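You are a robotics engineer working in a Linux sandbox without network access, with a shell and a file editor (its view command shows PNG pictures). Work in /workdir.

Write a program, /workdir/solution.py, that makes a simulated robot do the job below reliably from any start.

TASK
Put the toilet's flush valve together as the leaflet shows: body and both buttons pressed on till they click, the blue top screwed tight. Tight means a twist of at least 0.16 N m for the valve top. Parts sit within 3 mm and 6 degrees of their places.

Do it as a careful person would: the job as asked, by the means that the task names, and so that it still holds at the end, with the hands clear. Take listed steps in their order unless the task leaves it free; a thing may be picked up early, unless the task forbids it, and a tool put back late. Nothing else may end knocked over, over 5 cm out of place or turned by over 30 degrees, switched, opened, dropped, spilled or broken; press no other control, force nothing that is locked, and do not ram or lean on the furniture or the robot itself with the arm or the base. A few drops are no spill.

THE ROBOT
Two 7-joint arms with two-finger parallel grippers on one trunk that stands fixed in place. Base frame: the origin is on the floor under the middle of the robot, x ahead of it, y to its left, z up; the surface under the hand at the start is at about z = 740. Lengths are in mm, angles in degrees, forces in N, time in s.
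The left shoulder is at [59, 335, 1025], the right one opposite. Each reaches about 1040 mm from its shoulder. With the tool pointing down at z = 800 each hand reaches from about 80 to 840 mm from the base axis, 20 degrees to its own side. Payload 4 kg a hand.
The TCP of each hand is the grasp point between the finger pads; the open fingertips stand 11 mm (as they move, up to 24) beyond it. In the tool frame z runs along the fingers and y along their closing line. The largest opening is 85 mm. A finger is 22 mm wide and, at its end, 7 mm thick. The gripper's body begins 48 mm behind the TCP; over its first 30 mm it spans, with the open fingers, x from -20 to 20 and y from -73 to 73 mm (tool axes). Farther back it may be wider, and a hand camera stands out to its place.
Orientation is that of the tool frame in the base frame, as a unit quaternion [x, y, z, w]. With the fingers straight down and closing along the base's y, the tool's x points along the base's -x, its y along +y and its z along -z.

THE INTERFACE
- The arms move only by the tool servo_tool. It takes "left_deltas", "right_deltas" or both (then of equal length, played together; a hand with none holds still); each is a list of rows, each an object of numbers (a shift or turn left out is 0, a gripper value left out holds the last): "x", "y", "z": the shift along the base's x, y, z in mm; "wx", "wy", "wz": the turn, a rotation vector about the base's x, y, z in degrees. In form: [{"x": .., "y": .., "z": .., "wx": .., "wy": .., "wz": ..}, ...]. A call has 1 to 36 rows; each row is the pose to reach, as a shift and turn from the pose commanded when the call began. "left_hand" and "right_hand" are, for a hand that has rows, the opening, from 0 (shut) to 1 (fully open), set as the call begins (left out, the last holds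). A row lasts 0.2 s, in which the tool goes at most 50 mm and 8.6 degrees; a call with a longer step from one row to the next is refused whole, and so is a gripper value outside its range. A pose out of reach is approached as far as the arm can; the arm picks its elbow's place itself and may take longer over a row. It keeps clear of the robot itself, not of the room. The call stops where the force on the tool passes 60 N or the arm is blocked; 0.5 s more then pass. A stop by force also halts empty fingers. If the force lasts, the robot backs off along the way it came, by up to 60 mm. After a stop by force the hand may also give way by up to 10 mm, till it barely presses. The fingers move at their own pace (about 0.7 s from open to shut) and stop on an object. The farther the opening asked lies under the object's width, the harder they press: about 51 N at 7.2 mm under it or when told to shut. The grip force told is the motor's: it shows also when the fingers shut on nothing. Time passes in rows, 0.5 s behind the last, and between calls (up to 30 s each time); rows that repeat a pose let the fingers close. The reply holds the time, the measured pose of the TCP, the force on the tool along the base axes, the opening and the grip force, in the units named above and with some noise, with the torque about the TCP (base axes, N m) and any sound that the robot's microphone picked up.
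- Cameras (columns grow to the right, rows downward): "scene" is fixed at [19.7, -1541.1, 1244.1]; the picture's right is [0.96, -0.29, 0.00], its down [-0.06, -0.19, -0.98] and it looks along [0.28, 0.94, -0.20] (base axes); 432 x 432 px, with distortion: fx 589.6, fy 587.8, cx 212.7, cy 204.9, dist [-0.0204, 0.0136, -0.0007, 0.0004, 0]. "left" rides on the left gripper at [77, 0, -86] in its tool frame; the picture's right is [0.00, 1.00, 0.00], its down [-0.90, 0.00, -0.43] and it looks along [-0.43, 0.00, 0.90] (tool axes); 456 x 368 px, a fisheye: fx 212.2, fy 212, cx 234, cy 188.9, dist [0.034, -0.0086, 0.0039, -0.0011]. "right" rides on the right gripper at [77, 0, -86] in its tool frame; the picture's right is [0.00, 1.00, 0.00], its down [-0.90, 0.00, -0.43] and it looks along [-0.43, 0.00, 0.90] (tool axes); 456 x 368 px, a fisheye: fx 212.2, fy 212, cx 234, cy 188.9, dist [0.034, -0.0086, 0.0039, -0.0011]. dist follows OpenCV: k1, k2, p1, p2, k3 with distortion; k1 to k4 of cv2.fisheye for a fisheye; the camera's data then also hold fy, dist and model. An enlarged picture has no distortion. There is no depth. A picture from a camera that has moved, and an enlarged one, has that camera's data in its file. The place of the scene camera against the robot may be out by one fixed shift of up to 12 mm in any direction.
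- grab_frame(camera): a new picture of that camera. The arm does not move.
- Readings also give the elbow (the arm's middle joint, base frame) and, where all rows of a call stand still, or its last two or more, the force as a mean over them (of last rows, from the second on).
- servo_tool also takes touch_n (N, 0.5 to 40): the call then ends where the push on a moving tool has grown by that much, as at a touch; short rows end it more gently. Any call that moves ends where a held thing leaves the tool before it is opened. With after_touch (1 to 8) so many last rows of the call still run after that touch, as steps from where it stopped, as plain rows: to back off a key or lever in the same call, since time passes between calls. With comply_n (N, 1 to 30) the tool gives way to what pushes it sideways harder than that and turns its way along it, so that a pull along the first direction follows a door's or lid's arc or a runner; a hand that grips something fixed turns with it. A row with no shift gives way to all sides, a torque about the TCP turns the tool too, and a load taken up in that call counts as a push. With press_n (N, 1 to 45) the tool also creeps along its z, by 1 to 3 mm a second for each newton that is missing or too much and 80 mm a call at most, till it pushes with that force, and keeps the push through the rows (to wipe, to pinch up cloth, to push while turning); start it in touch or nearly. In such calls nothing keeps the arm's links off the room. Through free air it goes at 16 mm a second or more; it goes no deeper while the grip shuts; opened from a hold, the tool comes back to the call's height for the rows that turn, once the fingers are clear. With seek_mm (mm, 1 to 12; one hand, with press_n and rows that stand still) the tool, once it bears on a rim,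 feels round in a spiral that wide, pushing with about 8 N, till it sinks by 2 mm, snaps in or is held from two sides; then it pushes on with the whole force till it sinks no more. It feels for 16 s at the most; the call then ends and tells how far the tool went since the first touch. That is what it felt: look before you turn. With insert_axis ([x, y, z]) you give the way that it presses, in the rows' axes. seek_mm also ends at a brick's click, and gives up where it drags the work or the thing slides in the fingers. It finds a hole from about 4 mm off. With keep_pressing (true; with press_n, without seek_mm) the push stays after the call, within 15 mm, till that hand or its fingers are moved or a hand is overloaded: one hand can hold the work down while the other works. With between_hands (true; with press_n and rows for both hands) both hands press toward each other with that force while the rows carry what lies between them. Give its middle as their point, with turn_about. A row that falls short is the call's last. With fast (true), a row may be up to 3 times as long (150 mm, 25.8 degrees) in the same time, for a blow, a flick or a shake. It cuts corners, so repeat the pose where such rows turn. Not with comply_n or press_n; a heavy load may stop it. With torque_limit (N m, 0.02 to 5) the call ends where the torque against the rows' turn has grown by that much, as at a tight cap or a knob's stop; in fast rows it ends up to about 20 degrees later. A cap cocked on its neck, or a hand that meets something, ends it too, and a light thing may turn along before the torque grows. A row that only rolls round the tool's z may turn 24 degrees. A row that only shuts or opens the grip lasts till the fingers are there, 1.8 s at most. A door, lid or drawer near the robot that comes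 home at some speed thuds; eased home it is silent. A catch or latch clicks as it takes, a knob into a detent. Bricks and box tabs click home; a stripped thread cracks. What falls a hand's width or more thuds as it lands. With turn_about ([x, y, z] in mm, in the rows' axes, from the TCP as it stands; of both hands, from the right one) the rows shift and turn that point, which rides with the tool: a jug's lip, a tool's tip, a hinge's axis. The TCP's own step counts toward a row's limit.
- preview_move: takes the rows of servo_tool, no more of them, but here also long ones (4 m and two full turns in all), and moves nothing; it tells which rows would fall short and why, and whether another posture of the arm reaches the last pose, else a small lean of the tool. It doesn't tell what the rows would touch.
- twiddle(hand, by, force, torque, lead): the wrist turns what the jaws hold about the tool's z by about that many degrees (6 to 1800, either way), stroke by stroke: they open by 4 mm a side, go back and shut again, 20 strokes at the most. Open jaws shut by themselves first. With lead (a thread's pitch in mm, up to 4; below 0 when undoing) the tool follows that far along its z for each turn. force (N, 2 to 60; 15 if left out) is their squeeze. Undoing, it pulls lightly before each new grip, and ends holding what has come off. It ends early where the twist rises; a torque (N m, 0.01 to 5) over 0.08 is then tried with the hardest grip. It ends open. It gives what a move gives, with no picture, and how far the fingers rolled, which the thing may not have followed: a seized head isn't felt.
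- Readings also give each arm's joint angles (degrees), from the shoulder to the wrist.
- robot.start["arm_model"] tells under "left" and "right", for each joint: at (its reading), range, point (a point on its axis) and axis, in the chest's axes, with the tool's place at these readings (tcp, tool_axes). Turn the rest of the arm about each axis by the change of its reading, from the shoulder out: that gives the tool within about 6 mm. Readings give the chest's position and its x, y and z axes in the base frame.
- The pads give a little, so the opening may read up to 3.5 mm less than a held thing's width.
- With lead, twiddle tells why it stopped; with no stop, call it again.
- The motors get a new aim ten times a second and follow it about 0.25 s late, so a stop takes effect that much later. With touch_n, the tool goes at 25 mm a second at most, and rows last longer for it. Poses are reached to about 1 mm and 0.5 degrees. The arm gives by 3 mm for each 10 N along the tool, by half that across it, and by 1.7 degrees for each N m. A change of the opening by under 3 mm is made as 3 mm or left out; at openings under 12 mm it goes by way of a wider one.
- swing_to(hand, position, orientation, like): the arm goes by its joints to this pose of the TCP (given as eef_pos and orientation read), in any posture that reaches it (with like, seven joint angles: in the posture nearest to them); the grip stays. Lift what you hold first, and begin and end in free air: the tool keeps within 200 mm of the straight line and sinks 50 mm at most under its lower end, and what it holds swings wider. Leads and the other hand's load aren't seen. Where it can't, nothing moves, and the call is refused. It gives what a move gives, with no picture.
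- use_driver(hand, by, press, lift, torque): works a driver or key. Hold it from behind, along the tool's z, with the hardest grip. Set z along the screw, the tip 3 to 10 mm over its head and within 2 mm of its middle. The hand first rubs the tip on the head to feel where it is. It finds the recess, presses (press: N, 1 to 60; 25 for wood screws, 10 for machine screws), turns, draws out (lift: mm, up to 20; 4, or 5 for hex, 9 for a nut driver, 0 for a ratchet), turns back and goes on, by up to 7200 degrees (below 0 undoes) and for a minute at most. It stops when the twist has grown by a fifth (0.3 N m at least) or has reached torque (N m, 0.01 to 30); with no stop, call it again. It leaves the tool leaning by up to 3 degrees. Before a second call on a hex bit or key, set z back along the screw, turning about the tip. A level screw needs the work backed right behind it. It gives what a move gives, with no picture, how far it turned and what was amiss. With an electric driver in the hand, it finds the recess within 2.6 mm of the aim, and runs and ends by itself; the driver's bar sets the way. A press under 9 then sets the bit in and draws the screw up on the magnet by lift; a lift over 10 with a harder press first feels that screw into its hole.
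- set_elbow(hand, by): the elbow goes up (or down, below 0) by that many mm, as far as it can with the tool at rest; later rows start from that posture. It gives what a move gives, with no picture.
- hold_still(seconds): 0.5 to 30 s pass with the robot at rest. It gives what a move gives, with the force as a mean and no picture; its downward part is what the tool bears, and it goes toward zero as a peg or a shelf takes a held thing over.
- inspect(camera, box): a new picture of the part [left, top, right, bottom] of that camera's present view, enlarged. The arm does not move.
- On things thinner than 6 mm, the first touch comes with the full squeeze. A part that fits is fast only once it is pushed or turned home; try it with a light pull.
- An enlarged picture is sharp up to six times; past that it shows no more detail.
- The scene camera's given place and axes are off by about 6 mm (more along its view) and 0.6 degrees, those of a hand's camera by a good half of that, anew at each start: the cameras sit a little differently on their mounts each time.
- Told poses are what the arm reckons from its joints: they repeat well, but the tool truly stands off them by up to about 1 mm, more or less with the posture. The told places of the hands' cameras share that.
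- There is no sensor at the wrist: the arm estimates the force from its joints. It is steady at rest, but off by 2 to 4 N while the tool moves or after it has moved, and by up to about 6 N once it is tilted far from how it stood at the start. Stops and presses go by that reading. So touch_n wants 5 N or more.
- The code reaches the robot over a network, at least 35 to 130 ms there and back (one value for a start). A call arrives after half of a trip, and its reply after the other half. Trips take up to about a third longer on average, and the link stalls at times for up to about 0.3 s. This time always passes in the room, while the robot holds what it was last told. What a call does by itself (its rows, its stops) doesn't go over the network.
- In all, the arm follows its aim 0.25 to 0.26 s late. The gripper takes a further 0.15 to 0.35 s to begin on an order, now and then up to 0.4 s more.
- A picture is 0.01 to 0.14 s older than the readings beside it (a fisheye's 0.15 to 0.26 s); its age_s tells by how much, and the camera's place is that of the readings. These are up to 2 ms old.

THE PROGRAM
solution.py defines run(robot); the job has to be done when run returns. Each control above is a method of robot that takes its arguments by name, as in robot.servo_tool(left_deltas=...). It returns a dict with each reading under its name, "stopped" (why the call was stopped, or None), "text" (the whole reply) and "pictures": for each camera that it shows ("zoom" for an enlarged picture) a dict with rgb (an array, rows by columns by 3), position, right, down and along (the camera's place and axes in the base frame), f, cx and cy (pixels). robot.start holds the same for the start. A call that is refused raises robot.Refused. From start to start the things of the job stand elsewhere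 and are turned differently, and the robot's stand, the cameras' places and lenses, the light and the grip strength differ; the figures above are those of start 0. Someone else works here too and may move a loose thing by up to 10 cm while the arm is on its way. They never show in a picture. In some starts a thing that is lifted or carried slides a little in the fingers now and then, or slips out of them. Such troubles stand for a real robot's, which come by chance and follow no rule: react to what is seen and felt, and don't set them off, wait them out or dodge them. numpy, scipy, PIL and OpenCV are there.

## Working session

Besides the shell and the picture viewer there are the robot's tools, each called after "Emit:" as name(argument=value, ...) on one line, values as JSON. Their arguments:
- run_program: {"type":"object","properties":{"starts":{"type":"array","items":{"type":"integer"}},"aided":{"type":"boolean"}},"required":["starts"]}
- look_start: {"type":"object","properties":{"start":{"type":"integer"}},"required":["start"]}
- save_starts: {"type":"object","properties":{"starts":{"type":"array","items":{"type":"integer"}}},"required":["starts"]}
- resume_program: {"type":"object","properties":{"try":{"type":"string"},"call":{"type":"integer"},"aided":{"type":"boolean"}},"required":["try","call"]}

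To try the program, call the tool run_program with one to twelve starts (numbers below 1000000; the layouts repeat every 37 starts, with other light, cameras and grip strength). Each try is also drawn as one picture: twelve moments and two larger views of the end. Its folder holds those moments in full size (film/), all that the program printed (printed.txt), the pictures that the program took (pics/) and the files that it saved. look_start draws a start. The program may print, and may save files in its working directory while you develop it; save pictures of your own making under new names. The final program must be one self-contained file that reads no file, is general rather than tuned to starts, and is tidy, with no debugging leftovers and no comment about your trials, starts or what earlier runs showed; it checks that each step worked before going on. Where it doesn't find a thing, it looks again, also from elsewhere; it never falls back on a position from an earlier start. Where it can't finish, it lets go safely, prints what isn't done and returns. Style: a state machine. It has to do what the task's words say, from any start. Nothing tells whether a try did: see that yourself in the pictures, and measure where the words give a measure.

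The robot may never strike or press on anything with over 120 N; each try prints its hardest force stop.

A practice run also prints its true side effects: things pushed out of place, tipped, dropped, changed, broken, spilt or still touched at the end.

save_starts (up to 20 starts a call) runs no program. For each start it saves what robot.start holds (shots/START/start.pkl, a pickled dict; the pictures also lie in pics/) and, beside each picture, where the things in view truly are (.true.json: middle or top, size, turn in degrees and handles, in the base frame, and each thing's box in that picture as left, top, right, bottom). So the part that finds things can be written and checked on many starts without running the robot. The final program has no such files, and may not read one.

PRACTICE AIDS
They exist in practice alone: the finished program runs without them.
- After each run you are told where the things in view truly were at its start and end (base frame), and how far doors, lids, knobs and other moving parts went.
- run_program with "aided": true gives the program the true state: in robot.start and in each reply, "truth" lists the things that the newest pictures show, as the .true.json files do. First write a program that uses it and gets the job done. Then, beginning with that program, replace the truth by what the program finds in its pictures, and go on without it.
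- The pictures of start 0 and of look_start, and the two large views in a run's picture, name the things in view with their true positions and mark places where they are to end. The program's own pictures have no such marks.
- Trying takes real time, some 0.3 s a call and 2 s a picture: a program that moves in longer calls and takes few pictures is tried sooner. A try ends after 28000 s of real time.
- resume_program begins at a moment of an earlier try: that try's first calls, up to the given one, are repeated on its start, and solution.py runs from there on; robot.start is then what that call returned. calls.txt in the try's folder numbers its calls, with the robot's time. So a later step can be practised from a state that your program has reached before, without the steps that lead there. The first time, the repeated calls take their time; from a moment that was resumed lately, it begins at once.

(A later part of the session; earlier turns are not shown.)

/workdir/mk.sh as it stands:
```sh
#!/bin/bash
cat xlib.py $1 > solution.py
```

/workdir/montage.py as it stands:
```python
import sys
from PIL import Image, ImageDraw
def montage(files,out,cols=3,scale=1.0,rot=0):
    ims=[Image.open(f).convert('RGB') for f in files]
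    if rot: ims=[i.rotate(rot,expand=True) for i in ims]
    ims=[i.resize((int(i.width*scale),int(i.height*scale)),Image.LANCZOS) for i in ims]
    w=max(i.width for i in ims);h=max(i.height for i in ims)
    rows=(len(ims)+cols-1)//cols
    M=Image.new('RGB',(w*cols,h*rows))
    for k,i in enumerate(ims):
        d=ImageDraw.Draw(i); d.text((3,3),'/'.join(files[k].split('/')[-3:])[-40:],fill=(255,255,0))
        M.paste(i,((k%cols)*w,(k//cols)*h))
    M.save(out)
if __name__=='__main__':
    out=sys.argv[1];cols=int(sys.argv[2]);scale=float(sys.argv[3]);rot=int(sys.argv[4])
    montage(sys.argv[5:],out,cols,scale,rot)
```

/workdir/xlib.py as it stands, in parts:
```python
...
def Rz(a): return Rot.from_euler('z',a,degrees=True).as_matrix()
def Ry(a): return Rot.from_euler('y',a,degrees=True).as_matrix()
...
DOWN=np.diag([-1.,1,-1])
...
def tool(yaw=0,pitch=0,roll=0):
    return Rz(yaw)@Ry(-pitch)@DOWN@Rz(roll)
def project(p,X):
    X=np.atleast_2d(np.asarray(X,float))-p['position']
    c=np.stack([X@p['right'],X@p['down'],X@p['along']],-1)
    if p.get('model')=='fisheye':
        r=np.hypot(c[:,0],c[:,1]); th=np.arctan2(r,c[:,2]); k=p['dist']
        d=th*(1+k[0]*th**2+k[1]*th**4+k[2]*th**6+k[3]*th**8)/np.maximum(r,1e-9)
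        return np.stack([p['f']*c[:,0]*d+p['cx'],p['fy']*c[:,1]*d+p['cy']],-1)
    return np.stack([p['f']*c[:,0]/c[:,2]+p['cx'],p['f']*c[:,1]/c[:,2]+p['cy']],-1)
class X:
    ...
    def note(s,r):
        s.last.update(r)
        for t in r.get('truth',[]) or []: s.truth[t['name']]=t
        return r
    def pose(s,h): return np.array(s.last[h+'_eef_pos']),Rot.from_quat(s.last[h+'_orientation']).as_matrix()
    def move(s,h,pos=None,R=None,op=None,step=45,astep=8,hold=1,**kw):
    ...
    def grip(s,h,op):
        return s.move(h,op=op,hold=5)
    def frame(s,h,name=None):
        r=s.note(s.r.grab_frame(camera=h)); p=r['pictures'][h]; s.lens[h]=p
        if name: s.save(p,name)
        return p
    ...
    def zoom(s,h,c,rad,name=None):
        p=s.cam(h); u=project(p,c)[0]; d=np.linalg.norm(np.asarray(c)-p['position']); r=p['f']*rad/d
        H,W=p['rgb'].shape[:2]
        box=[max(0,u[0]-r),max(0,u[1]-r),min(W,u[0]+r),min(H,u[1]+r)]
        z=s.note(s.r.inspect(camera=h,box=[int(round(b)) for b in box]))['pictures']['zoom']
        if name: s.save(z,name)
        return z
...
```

View /workdir/m.png

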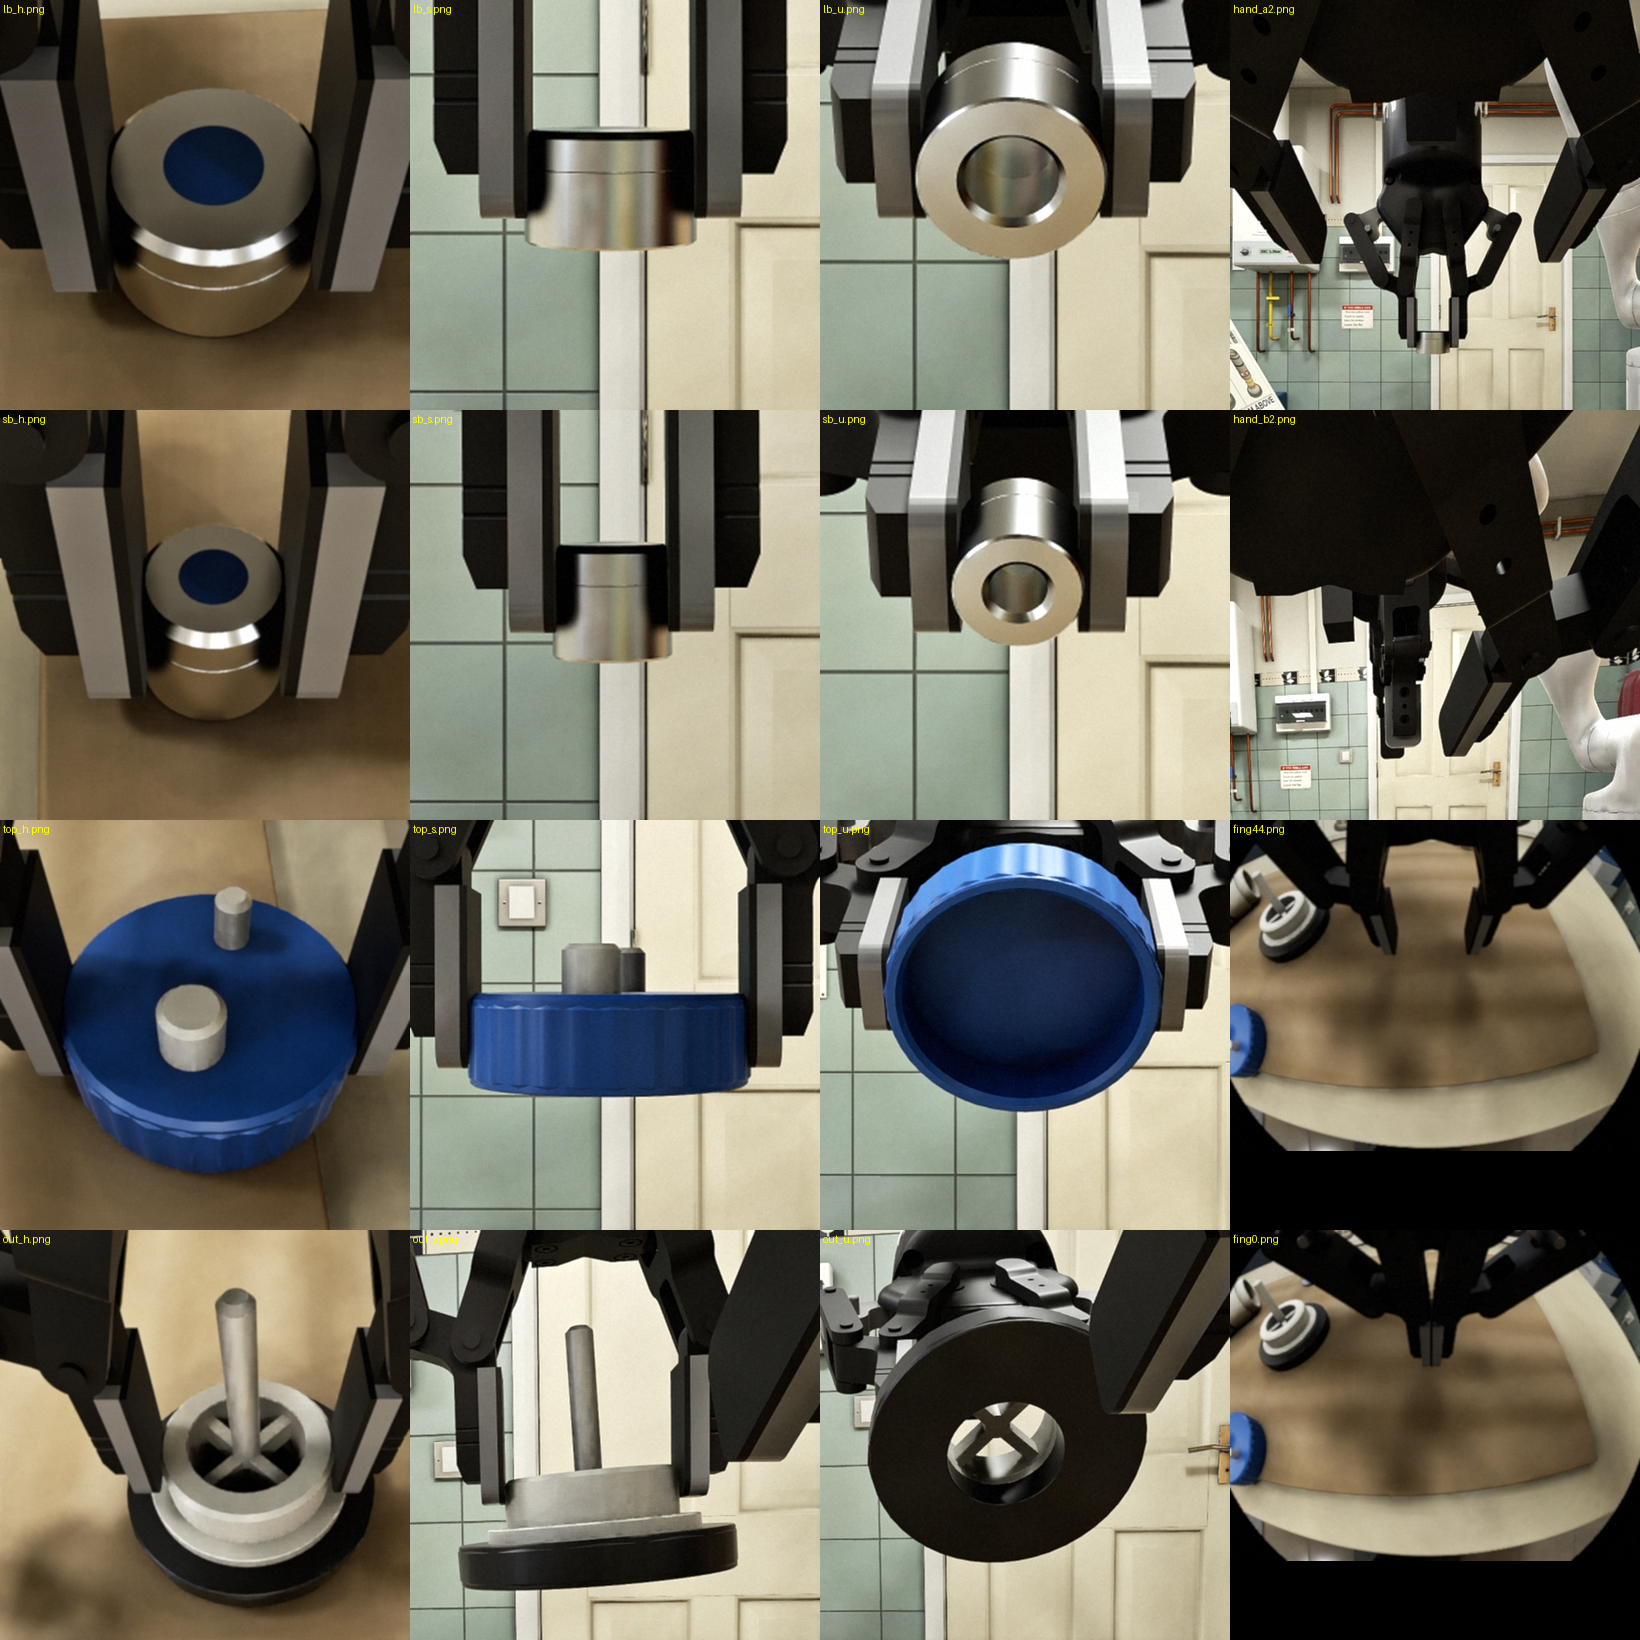

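```bash
cd /workdir/runs/004_start0 && python3 - <<'EOF'
import pickle,numpy as np,cv2,sys
sys.path.insert(0,'/workdir')
from xlib import *
from scipy.ndimage import map_coordinates
def rect(name,o,ex,ez,xr,zr,s,g=10,gamma=0.6):
    p=pickle.load(open(name+'.pkl','rb'))
    xs=np.arange(xr[0],xr[1],1/s);zs=np.arange(zr[1],zr[0],-1/s)
    P=np.array(o)+xs[None,:,None]*np.array(ex)+zs[:,None,None]*np.array(ez)
    U=project(p,P.reshape(-1,3)).reshape(len(zs),len(xs),2).astype(np.float32)
    im=cv2.remap(p['rgb'][...,::-1].copy(),U[...,0],U[...,1],cv2.INTER_CUBIC)
    im=(255*(im/255.)**gamma).astype(np.uint8)
    for x in range(int(np.ceil(xr[0]/g))*g,xr[1],g):
        u=int((x-xr[0])*s); im[:,u]=im[:,u]*.6+np.array([0,100,0]); 
        if x%(2*g)==0: cv2.putText(im,str(x),(u+2,10),0,.35,(0,255,255))
    for z in range(int(np.ceil(zr[0]/g))*g+g,zr[1],g):
        v=int((zr[1]-z)*s); im[v]=im[v]*.6+np.array([0,100,0]); 
        if z%(2*g)==0: cv2.putText(im,str(z),(2,v-2),0,.35,(0,255,255))
    return im
P=[470,0,1000]
a=rect('hand_a2',P,[1,0,0],[0,0,1],(-100,100),(-40,200),3.2,gamma=.45)
b=rect('hand_b2',P,[1,0,0],[0,0,1],(-130,70),(-40,200),3.2,gamma=.45)
c=rect('top_s',P,[1,0,0],[0,0,1],(-40,40),(-35,15),7.68,5)
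d=rect('out_s',P,[1,0,0],[0,0,1],(-40,40),(-45,5),7.68,5)
cv2.imwrite('/workdir/m.png',np.hstack([a,b,np.vstack([c,d])[:768]]))
EOF
sed -n 75,112p printed.txt | cut -c1-150
```

```text
right move err [-0.9  0.5 -0.1] 0.4 F [0.1, 0.4, -0.1] open 25.9 50.9 stop None pics [] t 61.0
large flush button [-0.7, 0.3, -0.1]
right move err [ 1.1 -0.1  0.4] 0.1 F [-1.9, 0.1, -0.4] open 25.9 50.5 stop None pics [] t 65.8
right move err [-0.1 -0.1  0. ] 0.5 F [-0.2, -1.4, 0.3] open 25.9 50.9 stop None pics [] t 68.5
right move err [-0.4 -0.5 -0.6] 0.2 F [-1.0, -0.2, -0.9] open 25.9 51.0 stop None pics [] t 70.4
right move err [ 0.6  0.5 -0.1] 0.4 F [0.2, 0.9, 2.2] open 25.9 50.7 stop None pics [] t 71.9
right move err [-0.4 -0.1 -0.1] 0.0 F [0.1, 0.6, 0.6] open 45.6 0.0 stop None pics [] t 74.1
right move err [0.3 0.  0.3] 0.4 F [-0.7, -0.7, 0.2] open 45.6 0.0 stop None pics [] t 75.5
right move err [-0.5  0.5 -0.5] 0.2 F [0.0, -0.3, -0.7] open 37.6 0.1 stop None pics [] t 77.0
right move err [ 0.1 -0.8 -0.1] 0.2 F [-0.3, 0.6, -0.4] open 37.6 0.1 stop None pics [] t 78.6
right move err [0.1 0.  0.3] 0.2 F [-0.2, 0.7, -0.1] open 17.6 50.3 stop None pics [] t 80.8
right move err [0.2 0.2 0.6] 0.4 F [0.5, 0.4, 0.6] open 17.6 50.8 stop None pics [] t 82.8
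right move err [-0.4  0.2 -0.2] 0.4 F [-1.6, 1.3, -0.9] open 17.6 50.9 stop None pics [] t 84.6
small flush button [-1.8, 1.2, -1.0]
right move err [ 0.  -0.4 -0.3] 0.3 F [-2.4, -0.7, 1.2] open 17.6 50.8 stop None pics [] t 89.0
right move err [0.8 0.1 0.7] 0.5 F [-0.2, 1.7, 0.3] open 17.6 50.6 stop None pics [] t 91.8
right move err [-0.8  0.  -1.1] 0.1 F [-0.2, 0.9, -0.2] open 17.6 50.9 stop None pics [] t 93.8
right move err [-0.1  0.3 -0.1] 0.1 F [-0.3, 2.2, 0.7] open 17.6 50.6 stop None pics [] t 95.2
right move err [-0.2 -0.1  0. ] 0.0 F [-0.3, 2.0, 0.2] open 38.4 0.1 stop None pics [] t 97.7
right move err [0.1 0.2 1.1] 0.2 F [0.7, 0.3, -1.1] open 38.4 0.1 stop None pics [] t 99.1
right move err [ 0.1 -0.6 -1. ] 0.3 F [0.2, 0.5, 0.6] open 78.5 0.0 stop None pics [] t 101.5
right move err [0.2 0.1 0.3] 0.2 F [-0.9, 0.8, -0.7] open 78.5 0.1 stop None pics [] t 103.0
right move err [-0.2  0.   0. ] 0.3 F [-0.5, -0.1, -0.7] open 58.0 49.8 stop None pics [] t 105.4
right move err [ 0.4 -0.1  0.4] 0.3 F [-0.1, 0.1, -2.2] open 58.0 49.6 stop None pics [] t 107.3
right move err [ 0.4 -0.  -0.6] 0.5 F [0.0, 0.6, 0.7] open 58.0 49.7 stop None pics [] t 109.2
valve top [-0.2, 0.4, 0.9]
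right move err [ 0.1 -0.   0.8] 0.3 F [-1.2, -0.9, 0.9] open 58.0 49.4 stop None pics [] t 113.5
right move err [-0.4  0.4 -0.2] 0.2 F [-0.9, 0.4, -0.4] open 58.0 49.7 stop None pics [] t 116.2
right move err [-0.6 -0.6 -0.5] 0.2 F [-0.9, -0.6, 0.1] open 58.0 49.1 stop None pics [] t 118.0
right move err [0.7 0.4 0. ] 0.5 F [0.2, 0.7, 0.1] open 58.0 49.6 stop None pics [] t 119.5
right move err [ 0.  -0.2  0. ] 0.0 F [0.4, 0.5, -0.5] open 79.2 0.1 stop None pics [] t 121.7
right move err [-0.8  0.1  0.3] 0.2 F [-0.2, 0.7, 0.5] open 79.2 0.0 stop None pics [] t 123.1
right move err [-13.9   9.6   2. ] 5.4 F [-26.3, 0.2, 2.8] open 39.1 0.1 stop None pics [] t 125.3
right move err [11.7  1.1 23.6] 2.9 F [-1.0, 0.1, -0.9] open 39.1 0.0 stop stopped in row 3 (left hand): the arm was blocked; the commanded pose is no
right move err [-0.8  0.3  1.1] 0.8 F [-1.8, 0.0, 0.3] open 0.0 39.7 stop None pics [] t 128.8
right move err [ -2.6  -3.7 -18.5] 2.9 F [-0.4, -3.1, -16.7] open 0.0 39.5 stop None pics [] t 130.3
right move err [ 3.   4.5 19.8] 3.1 F [0.3, 0.2, 0.3] open 0.0 39.7 stop None pics [] t 131.9
lift tube [0.0, 0.9, -0.1]
```

View /workdir/m.png

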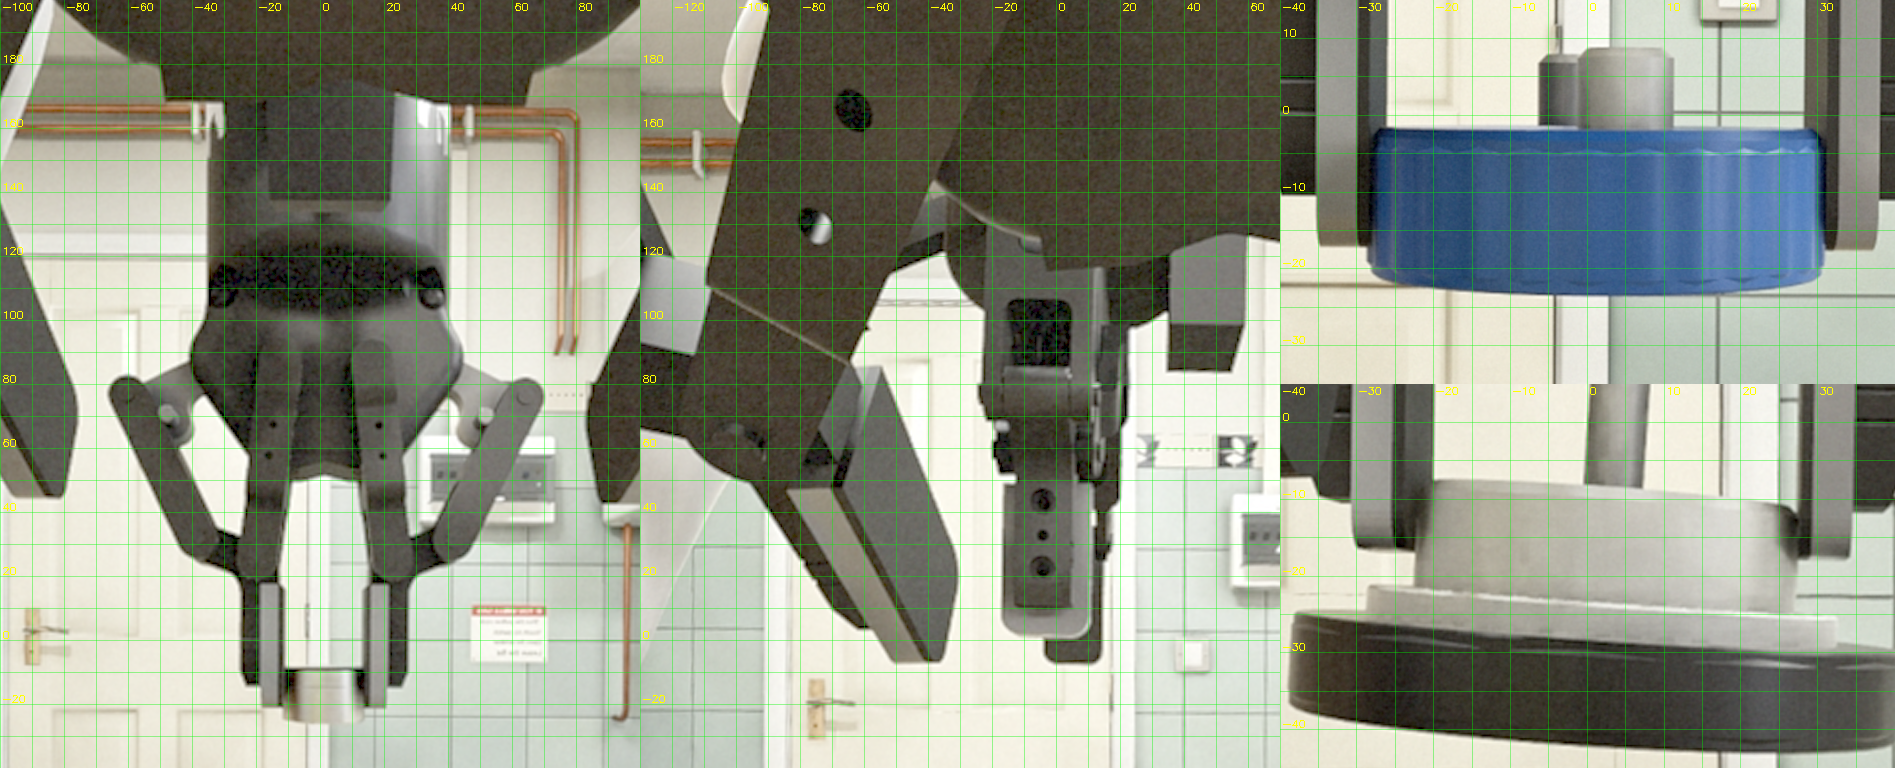

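```bash
cd /workdir && cat >> xlib.py <<'EOF'
def ext(w): return 10.6+57.15*(np.sqrt(1-((w/2-5.3)/57.15)**2)-0.759)
def show(r,h):
    print('   ->',{k:r.get(k) for k in ('time_s',h+'_eef_pos',h+'_wrist_force',h+'_ft_torque',h+'_opening',h+'_grasp_force',h+'_joint angles')})
    print('      ',[l for l in r['text'].split('\n') if not l.startswith(('left_','right_','chest','time_s'))])
def tell(x,h,*names):
    x.frame(h)
    for n in names: print('   TRUTH',x.truth[n])
EOF
cat > e3.py <<'EOF'
def run(robot):
    x=X(robot); h='left'
    T={k:np.array(v['centre']) for k,v in x.truth.items()}
    x.move('right',[330,-420,1050],tool(-60,0))
    x.zoom('scene',[330,-420,1200],260,'arm_r')
    x.move(h,[400,200,950],tool(90,0))
    x.zoom('scene',[400,200,1100],220,'arm_l')
    O=T['valve outlet']; R=tool(90,0)
    def at(c,z): return np.array([c[0],c[1],z])
    for n,k,w,hz,z0,z1,ztop,rad,sq in [('outlet washer','wash',44,0.5,756,778,820,35,3),('lift tube','tube',19,62,748,784,820,55,7),('ring float','float',44,18,748,787,868,40,3)]:
        c=T[n]; e=ext(w)+hz
        x.move(h,at(c,900),R,op=w+16)
        x.move(h,at(c,z0+e),R); x.grip(h,w-sq)
        x.zoom(h,at(c,z0+x.truth[n]['size'][2]/2),rad,k+'_g')
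        x.move(h,at(c,z0+e+20),R,step=10)
        x.move(h,at(c,ztop+e+25),R)
        x.move(h,at(O,ztop+e+8),R)
        x.zoom(h,at(O,ztop+5),55,k+'_h')
        r=x.move(h,at(O,z1+e-3),R,step=5,touch_n=6); show(r,h)
        x.grip(h,w+12)
        x.move(h,at(O,940),R); tell(x,h,n,'valve outlet'); x.zoom(h,at(O,800),70,k+'_p')
    # body
    c=T['valve body']; a=Rz(-53)@[1,0,0]
    phi=20
    Rg=Rz(-53)@Ry(phi)@Rz(180)@DOWN
    print(Rg[:,2],Rg[:,0])
    g=c+a*15-Rg[:,2]*7
    x.move(h,g-Rg[:,2]*130,Rg,op=80)
    x.move(h,g,Rg); r=x.grip(h,0); show(r,h)
    x.zoom(h,c,80,'body_g')
    x.move(h,g+[0,0,150],Rg)
    S=np.array([520,200,748.])
    Q=Rz(-53)@Ry(-90)@Rz(53)
    for yaw in (0,-30,-60,-90,-120,30,60,90):
        R2=Rz(yaw)@Q@Rg
        w1=Rot.from_matrix(Q).as_rotvec(degrees=True); w2=Rot.from_matrix(Rz(yaw)@Q).as_rotvec(degrees=True)
        print(yaw,R2[:,2].round(2),R2[:,0].round(2),robot.preview_move(left_deltas=[dict(wx=w2[0],wy=w2[1],wz=w2[2]),dict(z=-100,wx=w2[0],wy=w2[1],wz=w2[2])])['text'])
EOF
./mk.sh e3.py
```

```text
(no output)
```

Emit:
run_program(starts=[0], aided=true)

```text
start 0: the program ran to its end; ended at 70 s after 56 calls; force stops 0; side effects: fv body is still touched; picture: runs/005_start0/film.png
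truly, at the start (base frame, mm): valve outlet middle [441.0, 35.0, 784.0], turned -133.0 degrees; outlet washer middle [373.0, 171.0, 759.0], turned -87.0 degrees; lift tube middle [554.0, 60.0, 790.0], turned -158.0 degrees; ring float middle [398.0, 268.0, 765.0], turned -87.0 degrees; valve body middle [491.0, 191.0, 777.0], turned -53.0 degrees; valve top middle [326.0, 56.0, 762.0], turned -106.0 degrees; large flush button middle [497.0, -178.0, 756.0], turned -57.0 degrees; small flush button middle [584.0, -150.0, 756.0], turned 166.0 degrees; flush valve board middle [450.0, 55.0, 752.0], turned -87.0 degrees; flush valve leaflet middle [774.0, -104.0, 873.0], turned -86.0 degrees
truly, at the end (base frame, mm): valve outlet middle [441.0, 35.0, 784.0], turned -133.0 degrees; outlet washer middle [440.0, 35.0, 781.0], turned -87.0 degrees; lift tube middle [441.0, 34.0, 826.0], turned -158.0 degrees; ring float middle [441.0, 35.0, 805.0], turned -87.0 degrees; valve body middle [491.0, 190.0, 926.0], turned -141.0 degrees; valve top middle [326.0, 56.0, 762.0], turned -106.0 degrees; large flush button middle [497.0, -178.0, 756.0], turned -57.0 degrees; small flush button middle [584.0, -150.0, 756.0], turned 166.0 degrees; flush valve board middle [450.0, 55.0, 752.0], turned -87.0 degrees; flush valve leaflet middle [774.0, -104.0, 873.0], turned -86.0 degrees
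truly, parts that move: brown carton right top flap turns from 90 (shut) to 0 (open) degrees: -0 at the start, -0 to -0 on the way, -0 at the end; brown carton back wall turns from 90 (shut) to 0 (open) degrees: 178 at the start, 178 to 178 on the way, 178 at the end
10.3, 46.5, 43.6]}
       ["left joints allow a turn about the tool's z of: [170.0, -280.0]", "stopped in row 20 (left hand): the force on the tool changed by as much as was asked; the commanded pose now lies on the row's line, as far along as the tool got"]
left move err [0.1 0.  0. ] 0.0 F [0.6, -2.1, 0.2] open 55.9 0.1 stop None pics [] t 59.3
left move err [-0.4 -0.1  0.3] 0.1 F [0.6, -2.2, -0.4] open 55.9 0.0 stop None pics [] t 60.7
   TRUTH {'name': 'ring float', 'centre': [441.0, 35.0, 805.0], 'size': [44.0, 44.0, 34.0], 'yaw': -87.0, 'tilt': 0, 'foot_top_z': [788.0, 822.0]}
   TRUTH {'name': 'valve outlet', 'centre': [441.0, 35.0, 784.0], 'size': [80.0, 80.0, 72.0], 'yaw': -133.0, 'tilt': 0, 'foot_top_z': [748.0, 820.0]}
[-0.20583286  0.27314943 -0.93969262] [ 0.56552114 -0.7504719  -0.34202014]
left move err [ 0.2  0.2 -0.4] 0.2 F [-0.9, -2.5, -1.6] open 80.0 0.1 stop None pics [] t 63.2
left move err [ 0.1 -0.   0.1] 0.2 F [0.3, -0.4, 0.2] open 80.0 0.0 stop None pics [] t 64.6
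left move err [-0.1  0.1  0. ] 0.2 F [0.3, -0.5, 0.2] open 56.4 50.3 stop None pics [] t 67.2
   -> {'time_s': 67.2, 'left_eef_pos': [501.5, 177.2, 783.7], 'left_wrist_force': [0.3, -0.5, 0.2], 'left_ft_torque': [-0.07, 0.18, 0.01], 'left_opening': 56.4, 'left_grasp_force': 50.3, 'left_joint angles': [25.0, 51.3, 0.0, 81.5, 10.1, 65.5, 22.3]}
       ["left joints allow a turn about the tool's z of: [190.0, -250.0]"]
left move err [-0.3 -0.5  0.2] 0.1 F [-1.8, -2.1, -0.9] open 56.4 50.0 stop None pics [] t 69.2
0 [ 0.57 -0.75 -0.34] [ 0.21 -0.27  0.94] every row is in reach
-30 [ 0.11 -0.93 -0.34] [ 0.04 -0.34  0.94] every row is in reach
-60 [-0.37 -0.86 -0.34] [-0.13 -0.31  0.94] every row is in reach
-90 [-0.75 -0.57 -0.34] [-0.27 -0.21  0.94] every row is in reach
-120 [-0.93 -0.11 -0.34] [-0.34 -0.04  0.94] left hand would fall short: row 1, 2 (row 1: joint 6 at its end (1 is at the shoulder); short by 0.0 mm and 38.0 degrees; no clear posture reaches the last pose from here; it does with the tool turned by [-10.0, -1.0, 28.0] degrees about the base axes)
30 [ 0.86 -0.37 -0.34] [ 0.31 -0.13  0.94] left hand would fall short: row 1, 2 (row 1: joint 4 at its end (1 is at the shoulder); short by 0.0 mm and 17.0 degrees; no clear posture reaches the last pose from here; it does with the tool turned by [-7.0, -8.0, -10.0] degrees about the base axes)
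60 [ 0.93  0.11 -0.34] [0.34 0.04 0.94] every row is in reach
90 [ 0.75  0.57 -0.34] [0.27 0.21 0.94] every row is in reach
```

```bash
cd /workdir/runs/005_start0; head -48 printed.txt | cut -c1-200 | grep -v "joints allow"; python3 ../../montage.py /workdir/m.png 4 0.9 180 wash_g.png wash_h.png wash_p.png body_g.png tube_g.png tube_h.png tube_p.png float_g.png float_h.png float_p.png;  python3 ../../montage.py /workdir/m2.png 2 1.3 0 arm_r.png arm_l.png
```

```text
right move err [-0.8 -0.6 -0.4] 0.4 F [-0.5, 1.1, 0.3] open 85.2 0.1 stop None pics [] t 2.4
left move err [-0.1  0.2 -0.1] 0.4 F [0.9, -1.5, 0.4] open 85.2 0.0 stop None pics [] t 5.8
left move err [-0.1 -0.5  0.2] 0.4 F [1.2, -1.4, -0.8] open 60.4 0.1 stop None pics [] t 7.3
left move err [-0.2  0.  -0.4] 0.4 F [-0.3, -3.1, 0.2] open 60.4 0.0 stop None pics [] t 8.8
left move err [0.  0.1 0.2] 0.2 F [-0.5, -3.1, 0.7] open 43.2 7.5 stop None pics [] t 11.2
left move err [0.8 0.4 0.3] 0.2 F [-0.1, -1.8, -0.8] open 43.2 6.8 stop None pics [] t 13.0
left move err [-0.4 -0.2  0. ] 0.3 F [0.2, -3.1, -1.9] open 43.2 6.5 stop None pics [] t 14.2
left move err [ 0.4  0.1 -0.6] 0.5 F [0.5, -1.6, 1.3] open 43.2 6.6 stop None pics [] t 15.8
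left move err [-0.2 -0.2  2.7] 0.4 F [-2.2, 0.3, 4.1] open 43.2 7.4 stop None pics [] t 19.1
   -> {'time_s': 19.1, 'left_eef_pos': [440.8, 34.8, 800.1], 'left_wrist_force': [-2.2, 0.3, 4.1], 'left_ft_torque': [0.11, -0.12, 0.01], 'left_opening': 43.2, 'left_grasp_force': 7.4, 'left_joint ang
left move err [-0.1  0.   0. ] 0.2 F [-0.8, -0.4, 0.5] open 55.6 0.0 stop None pics [] t 21.8
left move err [ 0.2  0.  -2.1] 0.2 F [0.0, -1.8, -1.7] open 55.6 0.1 stop None pics [] t 23.4
   TRUTH {'name': 'outlet washer', 'centre': [440.0, 35.0, 781.0], 'size': [44.0, 44.0, 6.0], 'yaw': -87.0, 'tilt': 0, 'foot_top_z': [778.0, 784.0]}
   TRUTH {'name': 'valve outlet', 'centre': [441.0, 35.0, 784.0], 'size': [80.0, 80.0, 72.0], 'yaw': -133.0, 'tilt': 0, 'foot_top_z': [748.0, 820.0]}
left move err [-0.3  0.  -0.3] 0.3 F [1.3, -1.2, -0.8] open 34.8 0.1 stop None pics [] t 25.4
left move err [ 0.3  0.1 -0.3] 0.1 F [1.8, -2.1, 0.6] open 34.8 0.1 stop None pics [] t 26.7
left move err [ 0.   0.1 -0.1] 0.0 F [1.8, -2.3, 0.7] open 19.6 51.1 stop None pics [] t 28.9
left move err [-0.3 -0.2  0.5] 0.1 F [0.0, -0.6, -2.2] open 19.6 50.9 stop None pics [] t 30.6
left move err [0.5 0.2 0.3] 0.1 F [-0.7, -2.0, -0.3] open 19.6 50.9 stop None pics [] t 31.9
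left move err [-0.5 -0.2 -0.2] 0.1 F [1.5, -2.3, -0.5] open 19.6 51.2 stop None pics [] t 33.3
left move err [ 0.4 -0.4  2.4] 0.1 F [0.8, -1.2, 2.7] open 19.6 50.7 stop stopped in row 11 (left hand): the force on the tool changed by as much as was asked; the commanded pose now lies on the row's
   -> {'time_s': 36.6, 'left_eef_pos': [441.4, 34.6, 869.6], 'left_wrist_force': [0.8, -1.2, 2.7], 'left_ft_torque': [0.02, 0.0, 0.0], 'left_opening': 19.6, 'left_grasp_force': 50.7, 'left_joint angle
left move err [0. 0. 0.] 0.0 F [0.7, -1.2, 2.2] open 31.6 0.0 stop None pics [] t 39.0
left move err [ 0.  -0.2  0.6] 0.2 F [1.2, -1.3, -1.9] open 31.6 0.1 stop None pics [] t 40.2
   TRUTH {'name': 'lift tube', 'centre': [441.0, 34.0, 826.0], 'size': [36.0, 36.0, 84.0], 'yaw': -158.0, 'tilt': 0, 'foot_top_z': [784.0, 868.0]}
   TRUTH {'name': 'valve outlet', 'centre': [441.0, 35.0, 784.0], 'size': [80.0, 80.0, 72.0], 'yaw': -133.0, 'tilt': 0, 'foot_top_z': [748.0, 820.0]}
left move err [-0.4  0.3 -0.2] 0.2 F [1.6, -1.9, 0.0] open 60.4 0.2 stop None pics [] t 42.7
left move err [ 0.2  0.4 -0.7] 0.3 F [0.6, -3.6, 3.0] open 60.4 0.1 stop None pics [] t 44.1
left move err [0.  0.  0.3] 0.2 F [0.5, -3.6, 3.1] open 43.9 18.0 stop None pics [] t 46.8
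left move err [-0.5 -0.6  0.4] 0.4 F [0.6, -2.4, -2.9] open 43.9 18.3 stop None pics [] t 48.5
left move err [0.6 0.2 0.2] 0.2 F [0.7, -2.0, -0.1] open 43.9 18.4 stop None pics [] t 49.9
left move err [ 0.  -0.8 -0.9] 0.2 F [-0.4, -0.3, -0.5] open 43.9 17.9 stop None pics [] t 52.0
left move err [0.4 0.7 3.7] 0.4 F [0.4, -2.0, 0.6] open 43.9 18.3 stop stopped in row 20 (left hand): the force on the tool changed by as much as was asked; the commanded pose now lies on the row's li
   -> {'time_s': 56.9, 'left_eef_pos': [441.4, 35.7, 827.6], 'left_wrist_force': [0.4, -2.0, 0.6], 'left_ft_torque': [0.36, 0.06, 0.08], 'left_opening': 43.9, 'left_grasp_force': 18.3, 'left_joint ang
left move err [0.1 0.  0. ] 0.0 F [0.6, -2.1, 0.2] open 55.9 0.1 stop None pics [] t 59.3
left move err [-0.4 -0.1  0.3] 0.1 F [0.6, -2.2, -0.4] open 55.9 0.0 stop None pics [] t 60.7
   TRUTH {'name': 'ring float', 'centre': [441.0, 35.0, 805.0], 'size': [44.0, 44.0, 34.0], 'yaw': -87.0, 'tilt': 0, 'foot_top_z': [788.0, 822.0]}
   TRUTH {'name': 'valve outlet', 'centre': [441.0, 35.0, 784.0], 'size': [80.0, 80.0, 72.0], 'yaw': -133.0, 'tilt': 0, 'foot_top_z': [748.0, 820.0]}
[-0.20583286  0.27314943 -0.93969262] [ 0.56552114 -0.7504719  -0.34202014]
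left move err [ 0.2  0.2 -0.4] 0.2 F [-0.9, -2.5, -1.6] open 80.0 0.1 stop None pics [] t 63.2
left move err [ 0.1 -0.   0.1] 0.2 F [0.3, -0.4, 0.2] open 80.0 0.0 stop None pics [] t 64.6
left move err [-0.1  0.1  0. ] 0.2 F [0.3, -0.5, 0.2] open 56.4 50.3 stop None pics [] t 67.2
   -> {'time_s': 67.2, 'left_eef_pos': [501.5, 177.2, 783.7], 'left_wrist_force': [0.3, -0.5, 0.2], 'left_ft_torque': [-0.07, 0.18, 0.01], 'left_opening': 56.4, 'left_grasp_force': 50.3, 'left_joint a
left move err [-0.3 -0.5  0.2] 0.1 F [-1.8, -2.1, -0.9] open 56.4 50.0 stop None pics [] t 69.2
```

View /workdir/m.png

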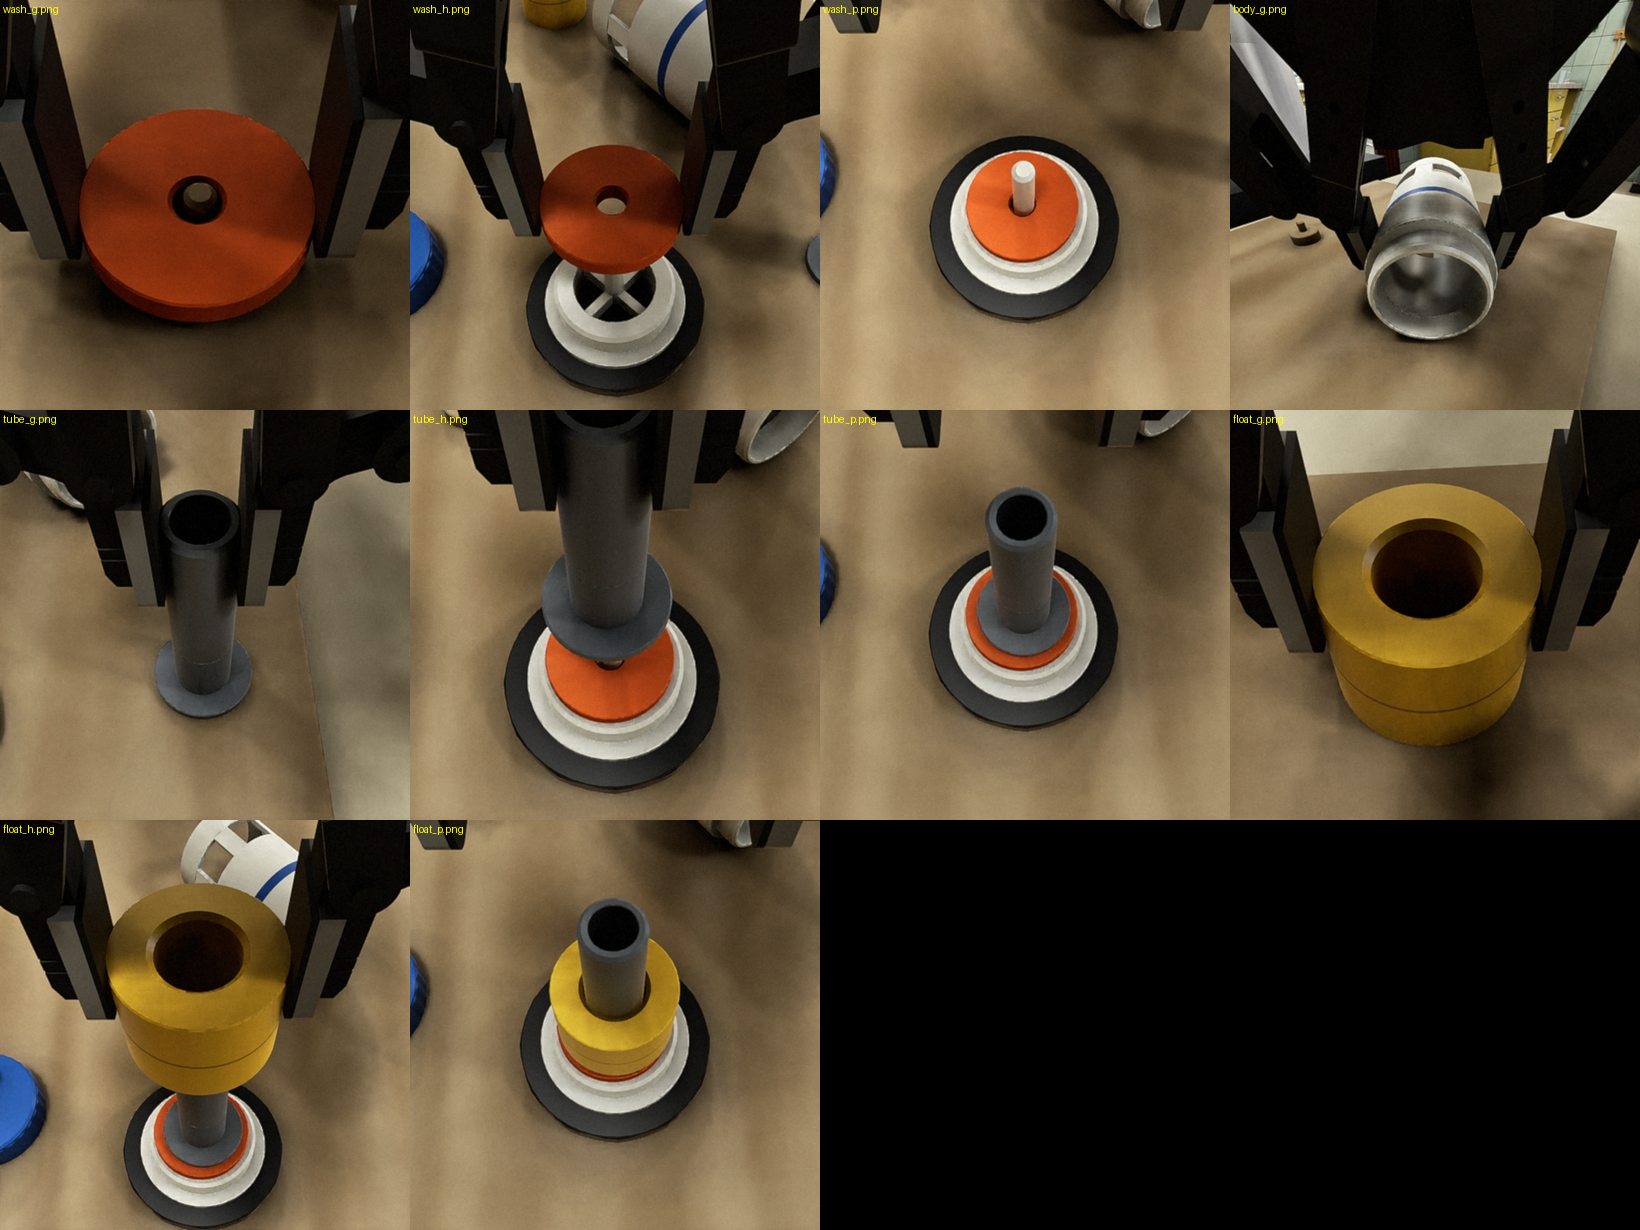

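View /workdir/m2.png

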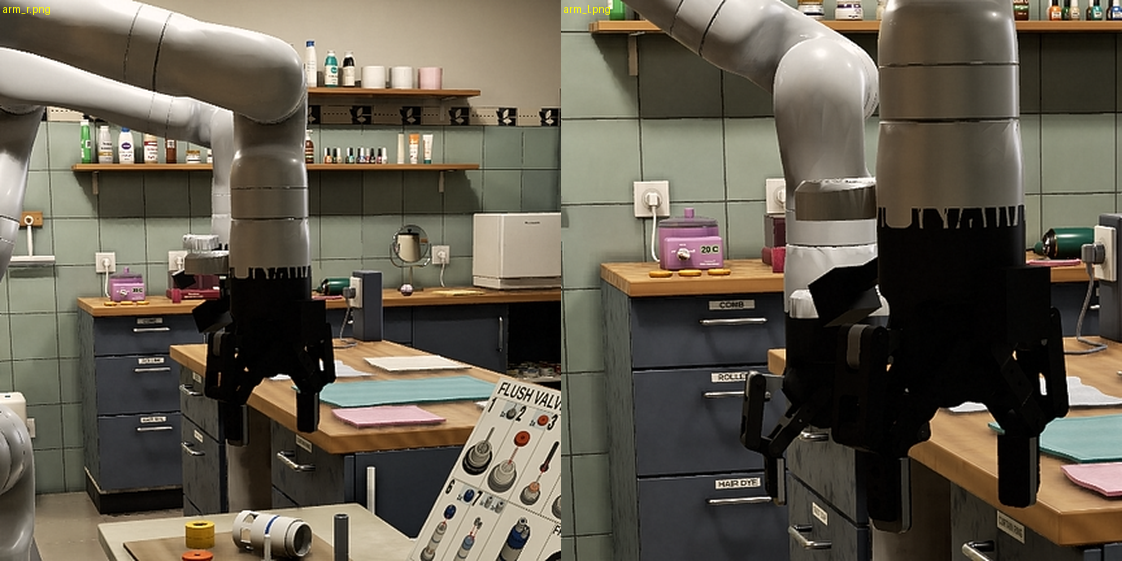

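```bash
cd /workdir && tail -12 runs/005_start0/calls.txt | head -5; cat > e4.py <<'EOF'
def run(robot):
    x=X(robot); h='left'
    x.frame('left'); x.frame('right'); x.frame('scene'); x.note(robot.hold_still(seconds=.5))
    T={k:np.array(v['centre']) for k,v in x.truth.items()}
    def at(c,z): return np.array([c[0],c[1],z])
    t,Rg=x.pose(h)
    Q=Rz(-53)@Ry(-90)@Rz(53)
    R2=Rz(-20)@Q@Rg
    S=np.array([530,200,748+54.])
    g=S+[0,0,15]-R2[:,2]*7
    r=x.move(h,g+[0,0,60],R2); show(r,h)
    x.zoom(h,S+[0,0,60],80,'body_side')
    r=x.move(h,g+[0,0,8],R2); r=x.move(h,g+[0,0,-8],R2,step=2,touch_n=6); show(r,h)
    x.grip(h,85); x.move(h,g-R2[:,2]*70+[0,0,20],R2); tell(x,h,'valve body')
    x.move(h,g-R2[:,2]*70+[0,0,160],R2)
    R=tool(110,0)
    x.move(h,at(S,980),R); x.zoom(h,S,80,'body_up')
    c=np.array(x.truth['valve body']['centre']); O=T['valve outlet']
    e=ext(58)+108-32
    x.move(h,at(c,748+e),R); x.grip(h,0); x.zoom(h,c+[0,0,20],80,'body_g')
    x.move(h,at(c,868+e+15),R); x.move(h,at(O,868+e+15),R); x.zoom(h,at(O,880),90,'body_h')
    x.move(h,at(O,790+e),R,step=15); x.zoom(h,at(O,830),80,'body_h2')
    r=x.move(h,at(O,755+e),R,step=2,touch_n=6); show(r,h); print('bottom z',r['left_eef_pos'][2]-e)
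    for f in (10,15,20,25,30,35,40,45):
        r=x.note(robot.servo_tool(left_deltas=[{}]*6,press_n=f)); show(r,h); print('bottom z',r['left_eef_pos'][2]-e)
        if 'click' in r['text']: break
    tell(x,h,'valve body','valve outlet')
    x.grip(h,80); x.move(h,at(O,980),R); x.zoom(h,at(O,830),80,'body_p'); tell(x,h,'valve body','valve outlet')
    c=T['valve top']; e=ext(58)+3
    x.move(h,at(c,930),R); x.move(h,at(c,748+e),R); x.grip(h,0)
    x.move(h,at(c,872+e+10),R); x.move(h,at(O,872+e+10),R); x.zoom(h,at(O,875),50,'top_h')
    r=x.move(h,at(O,850+e),R,step=1,touch_n=6); show(r,h); print('bottom z',r['left_eef_pos'][2]-e)
    tell(x,h,'valve top','valve body')
    r=x.note(robot.hold_still(seconds=.5))
EOF
./mk.sh e4.py
```

```text
45 64.6 s servo_tool
46 67.2 s servo_tool
47 67.4 s inspect
48 69.2 s servo_tool
49 69.3 s preview_move
```

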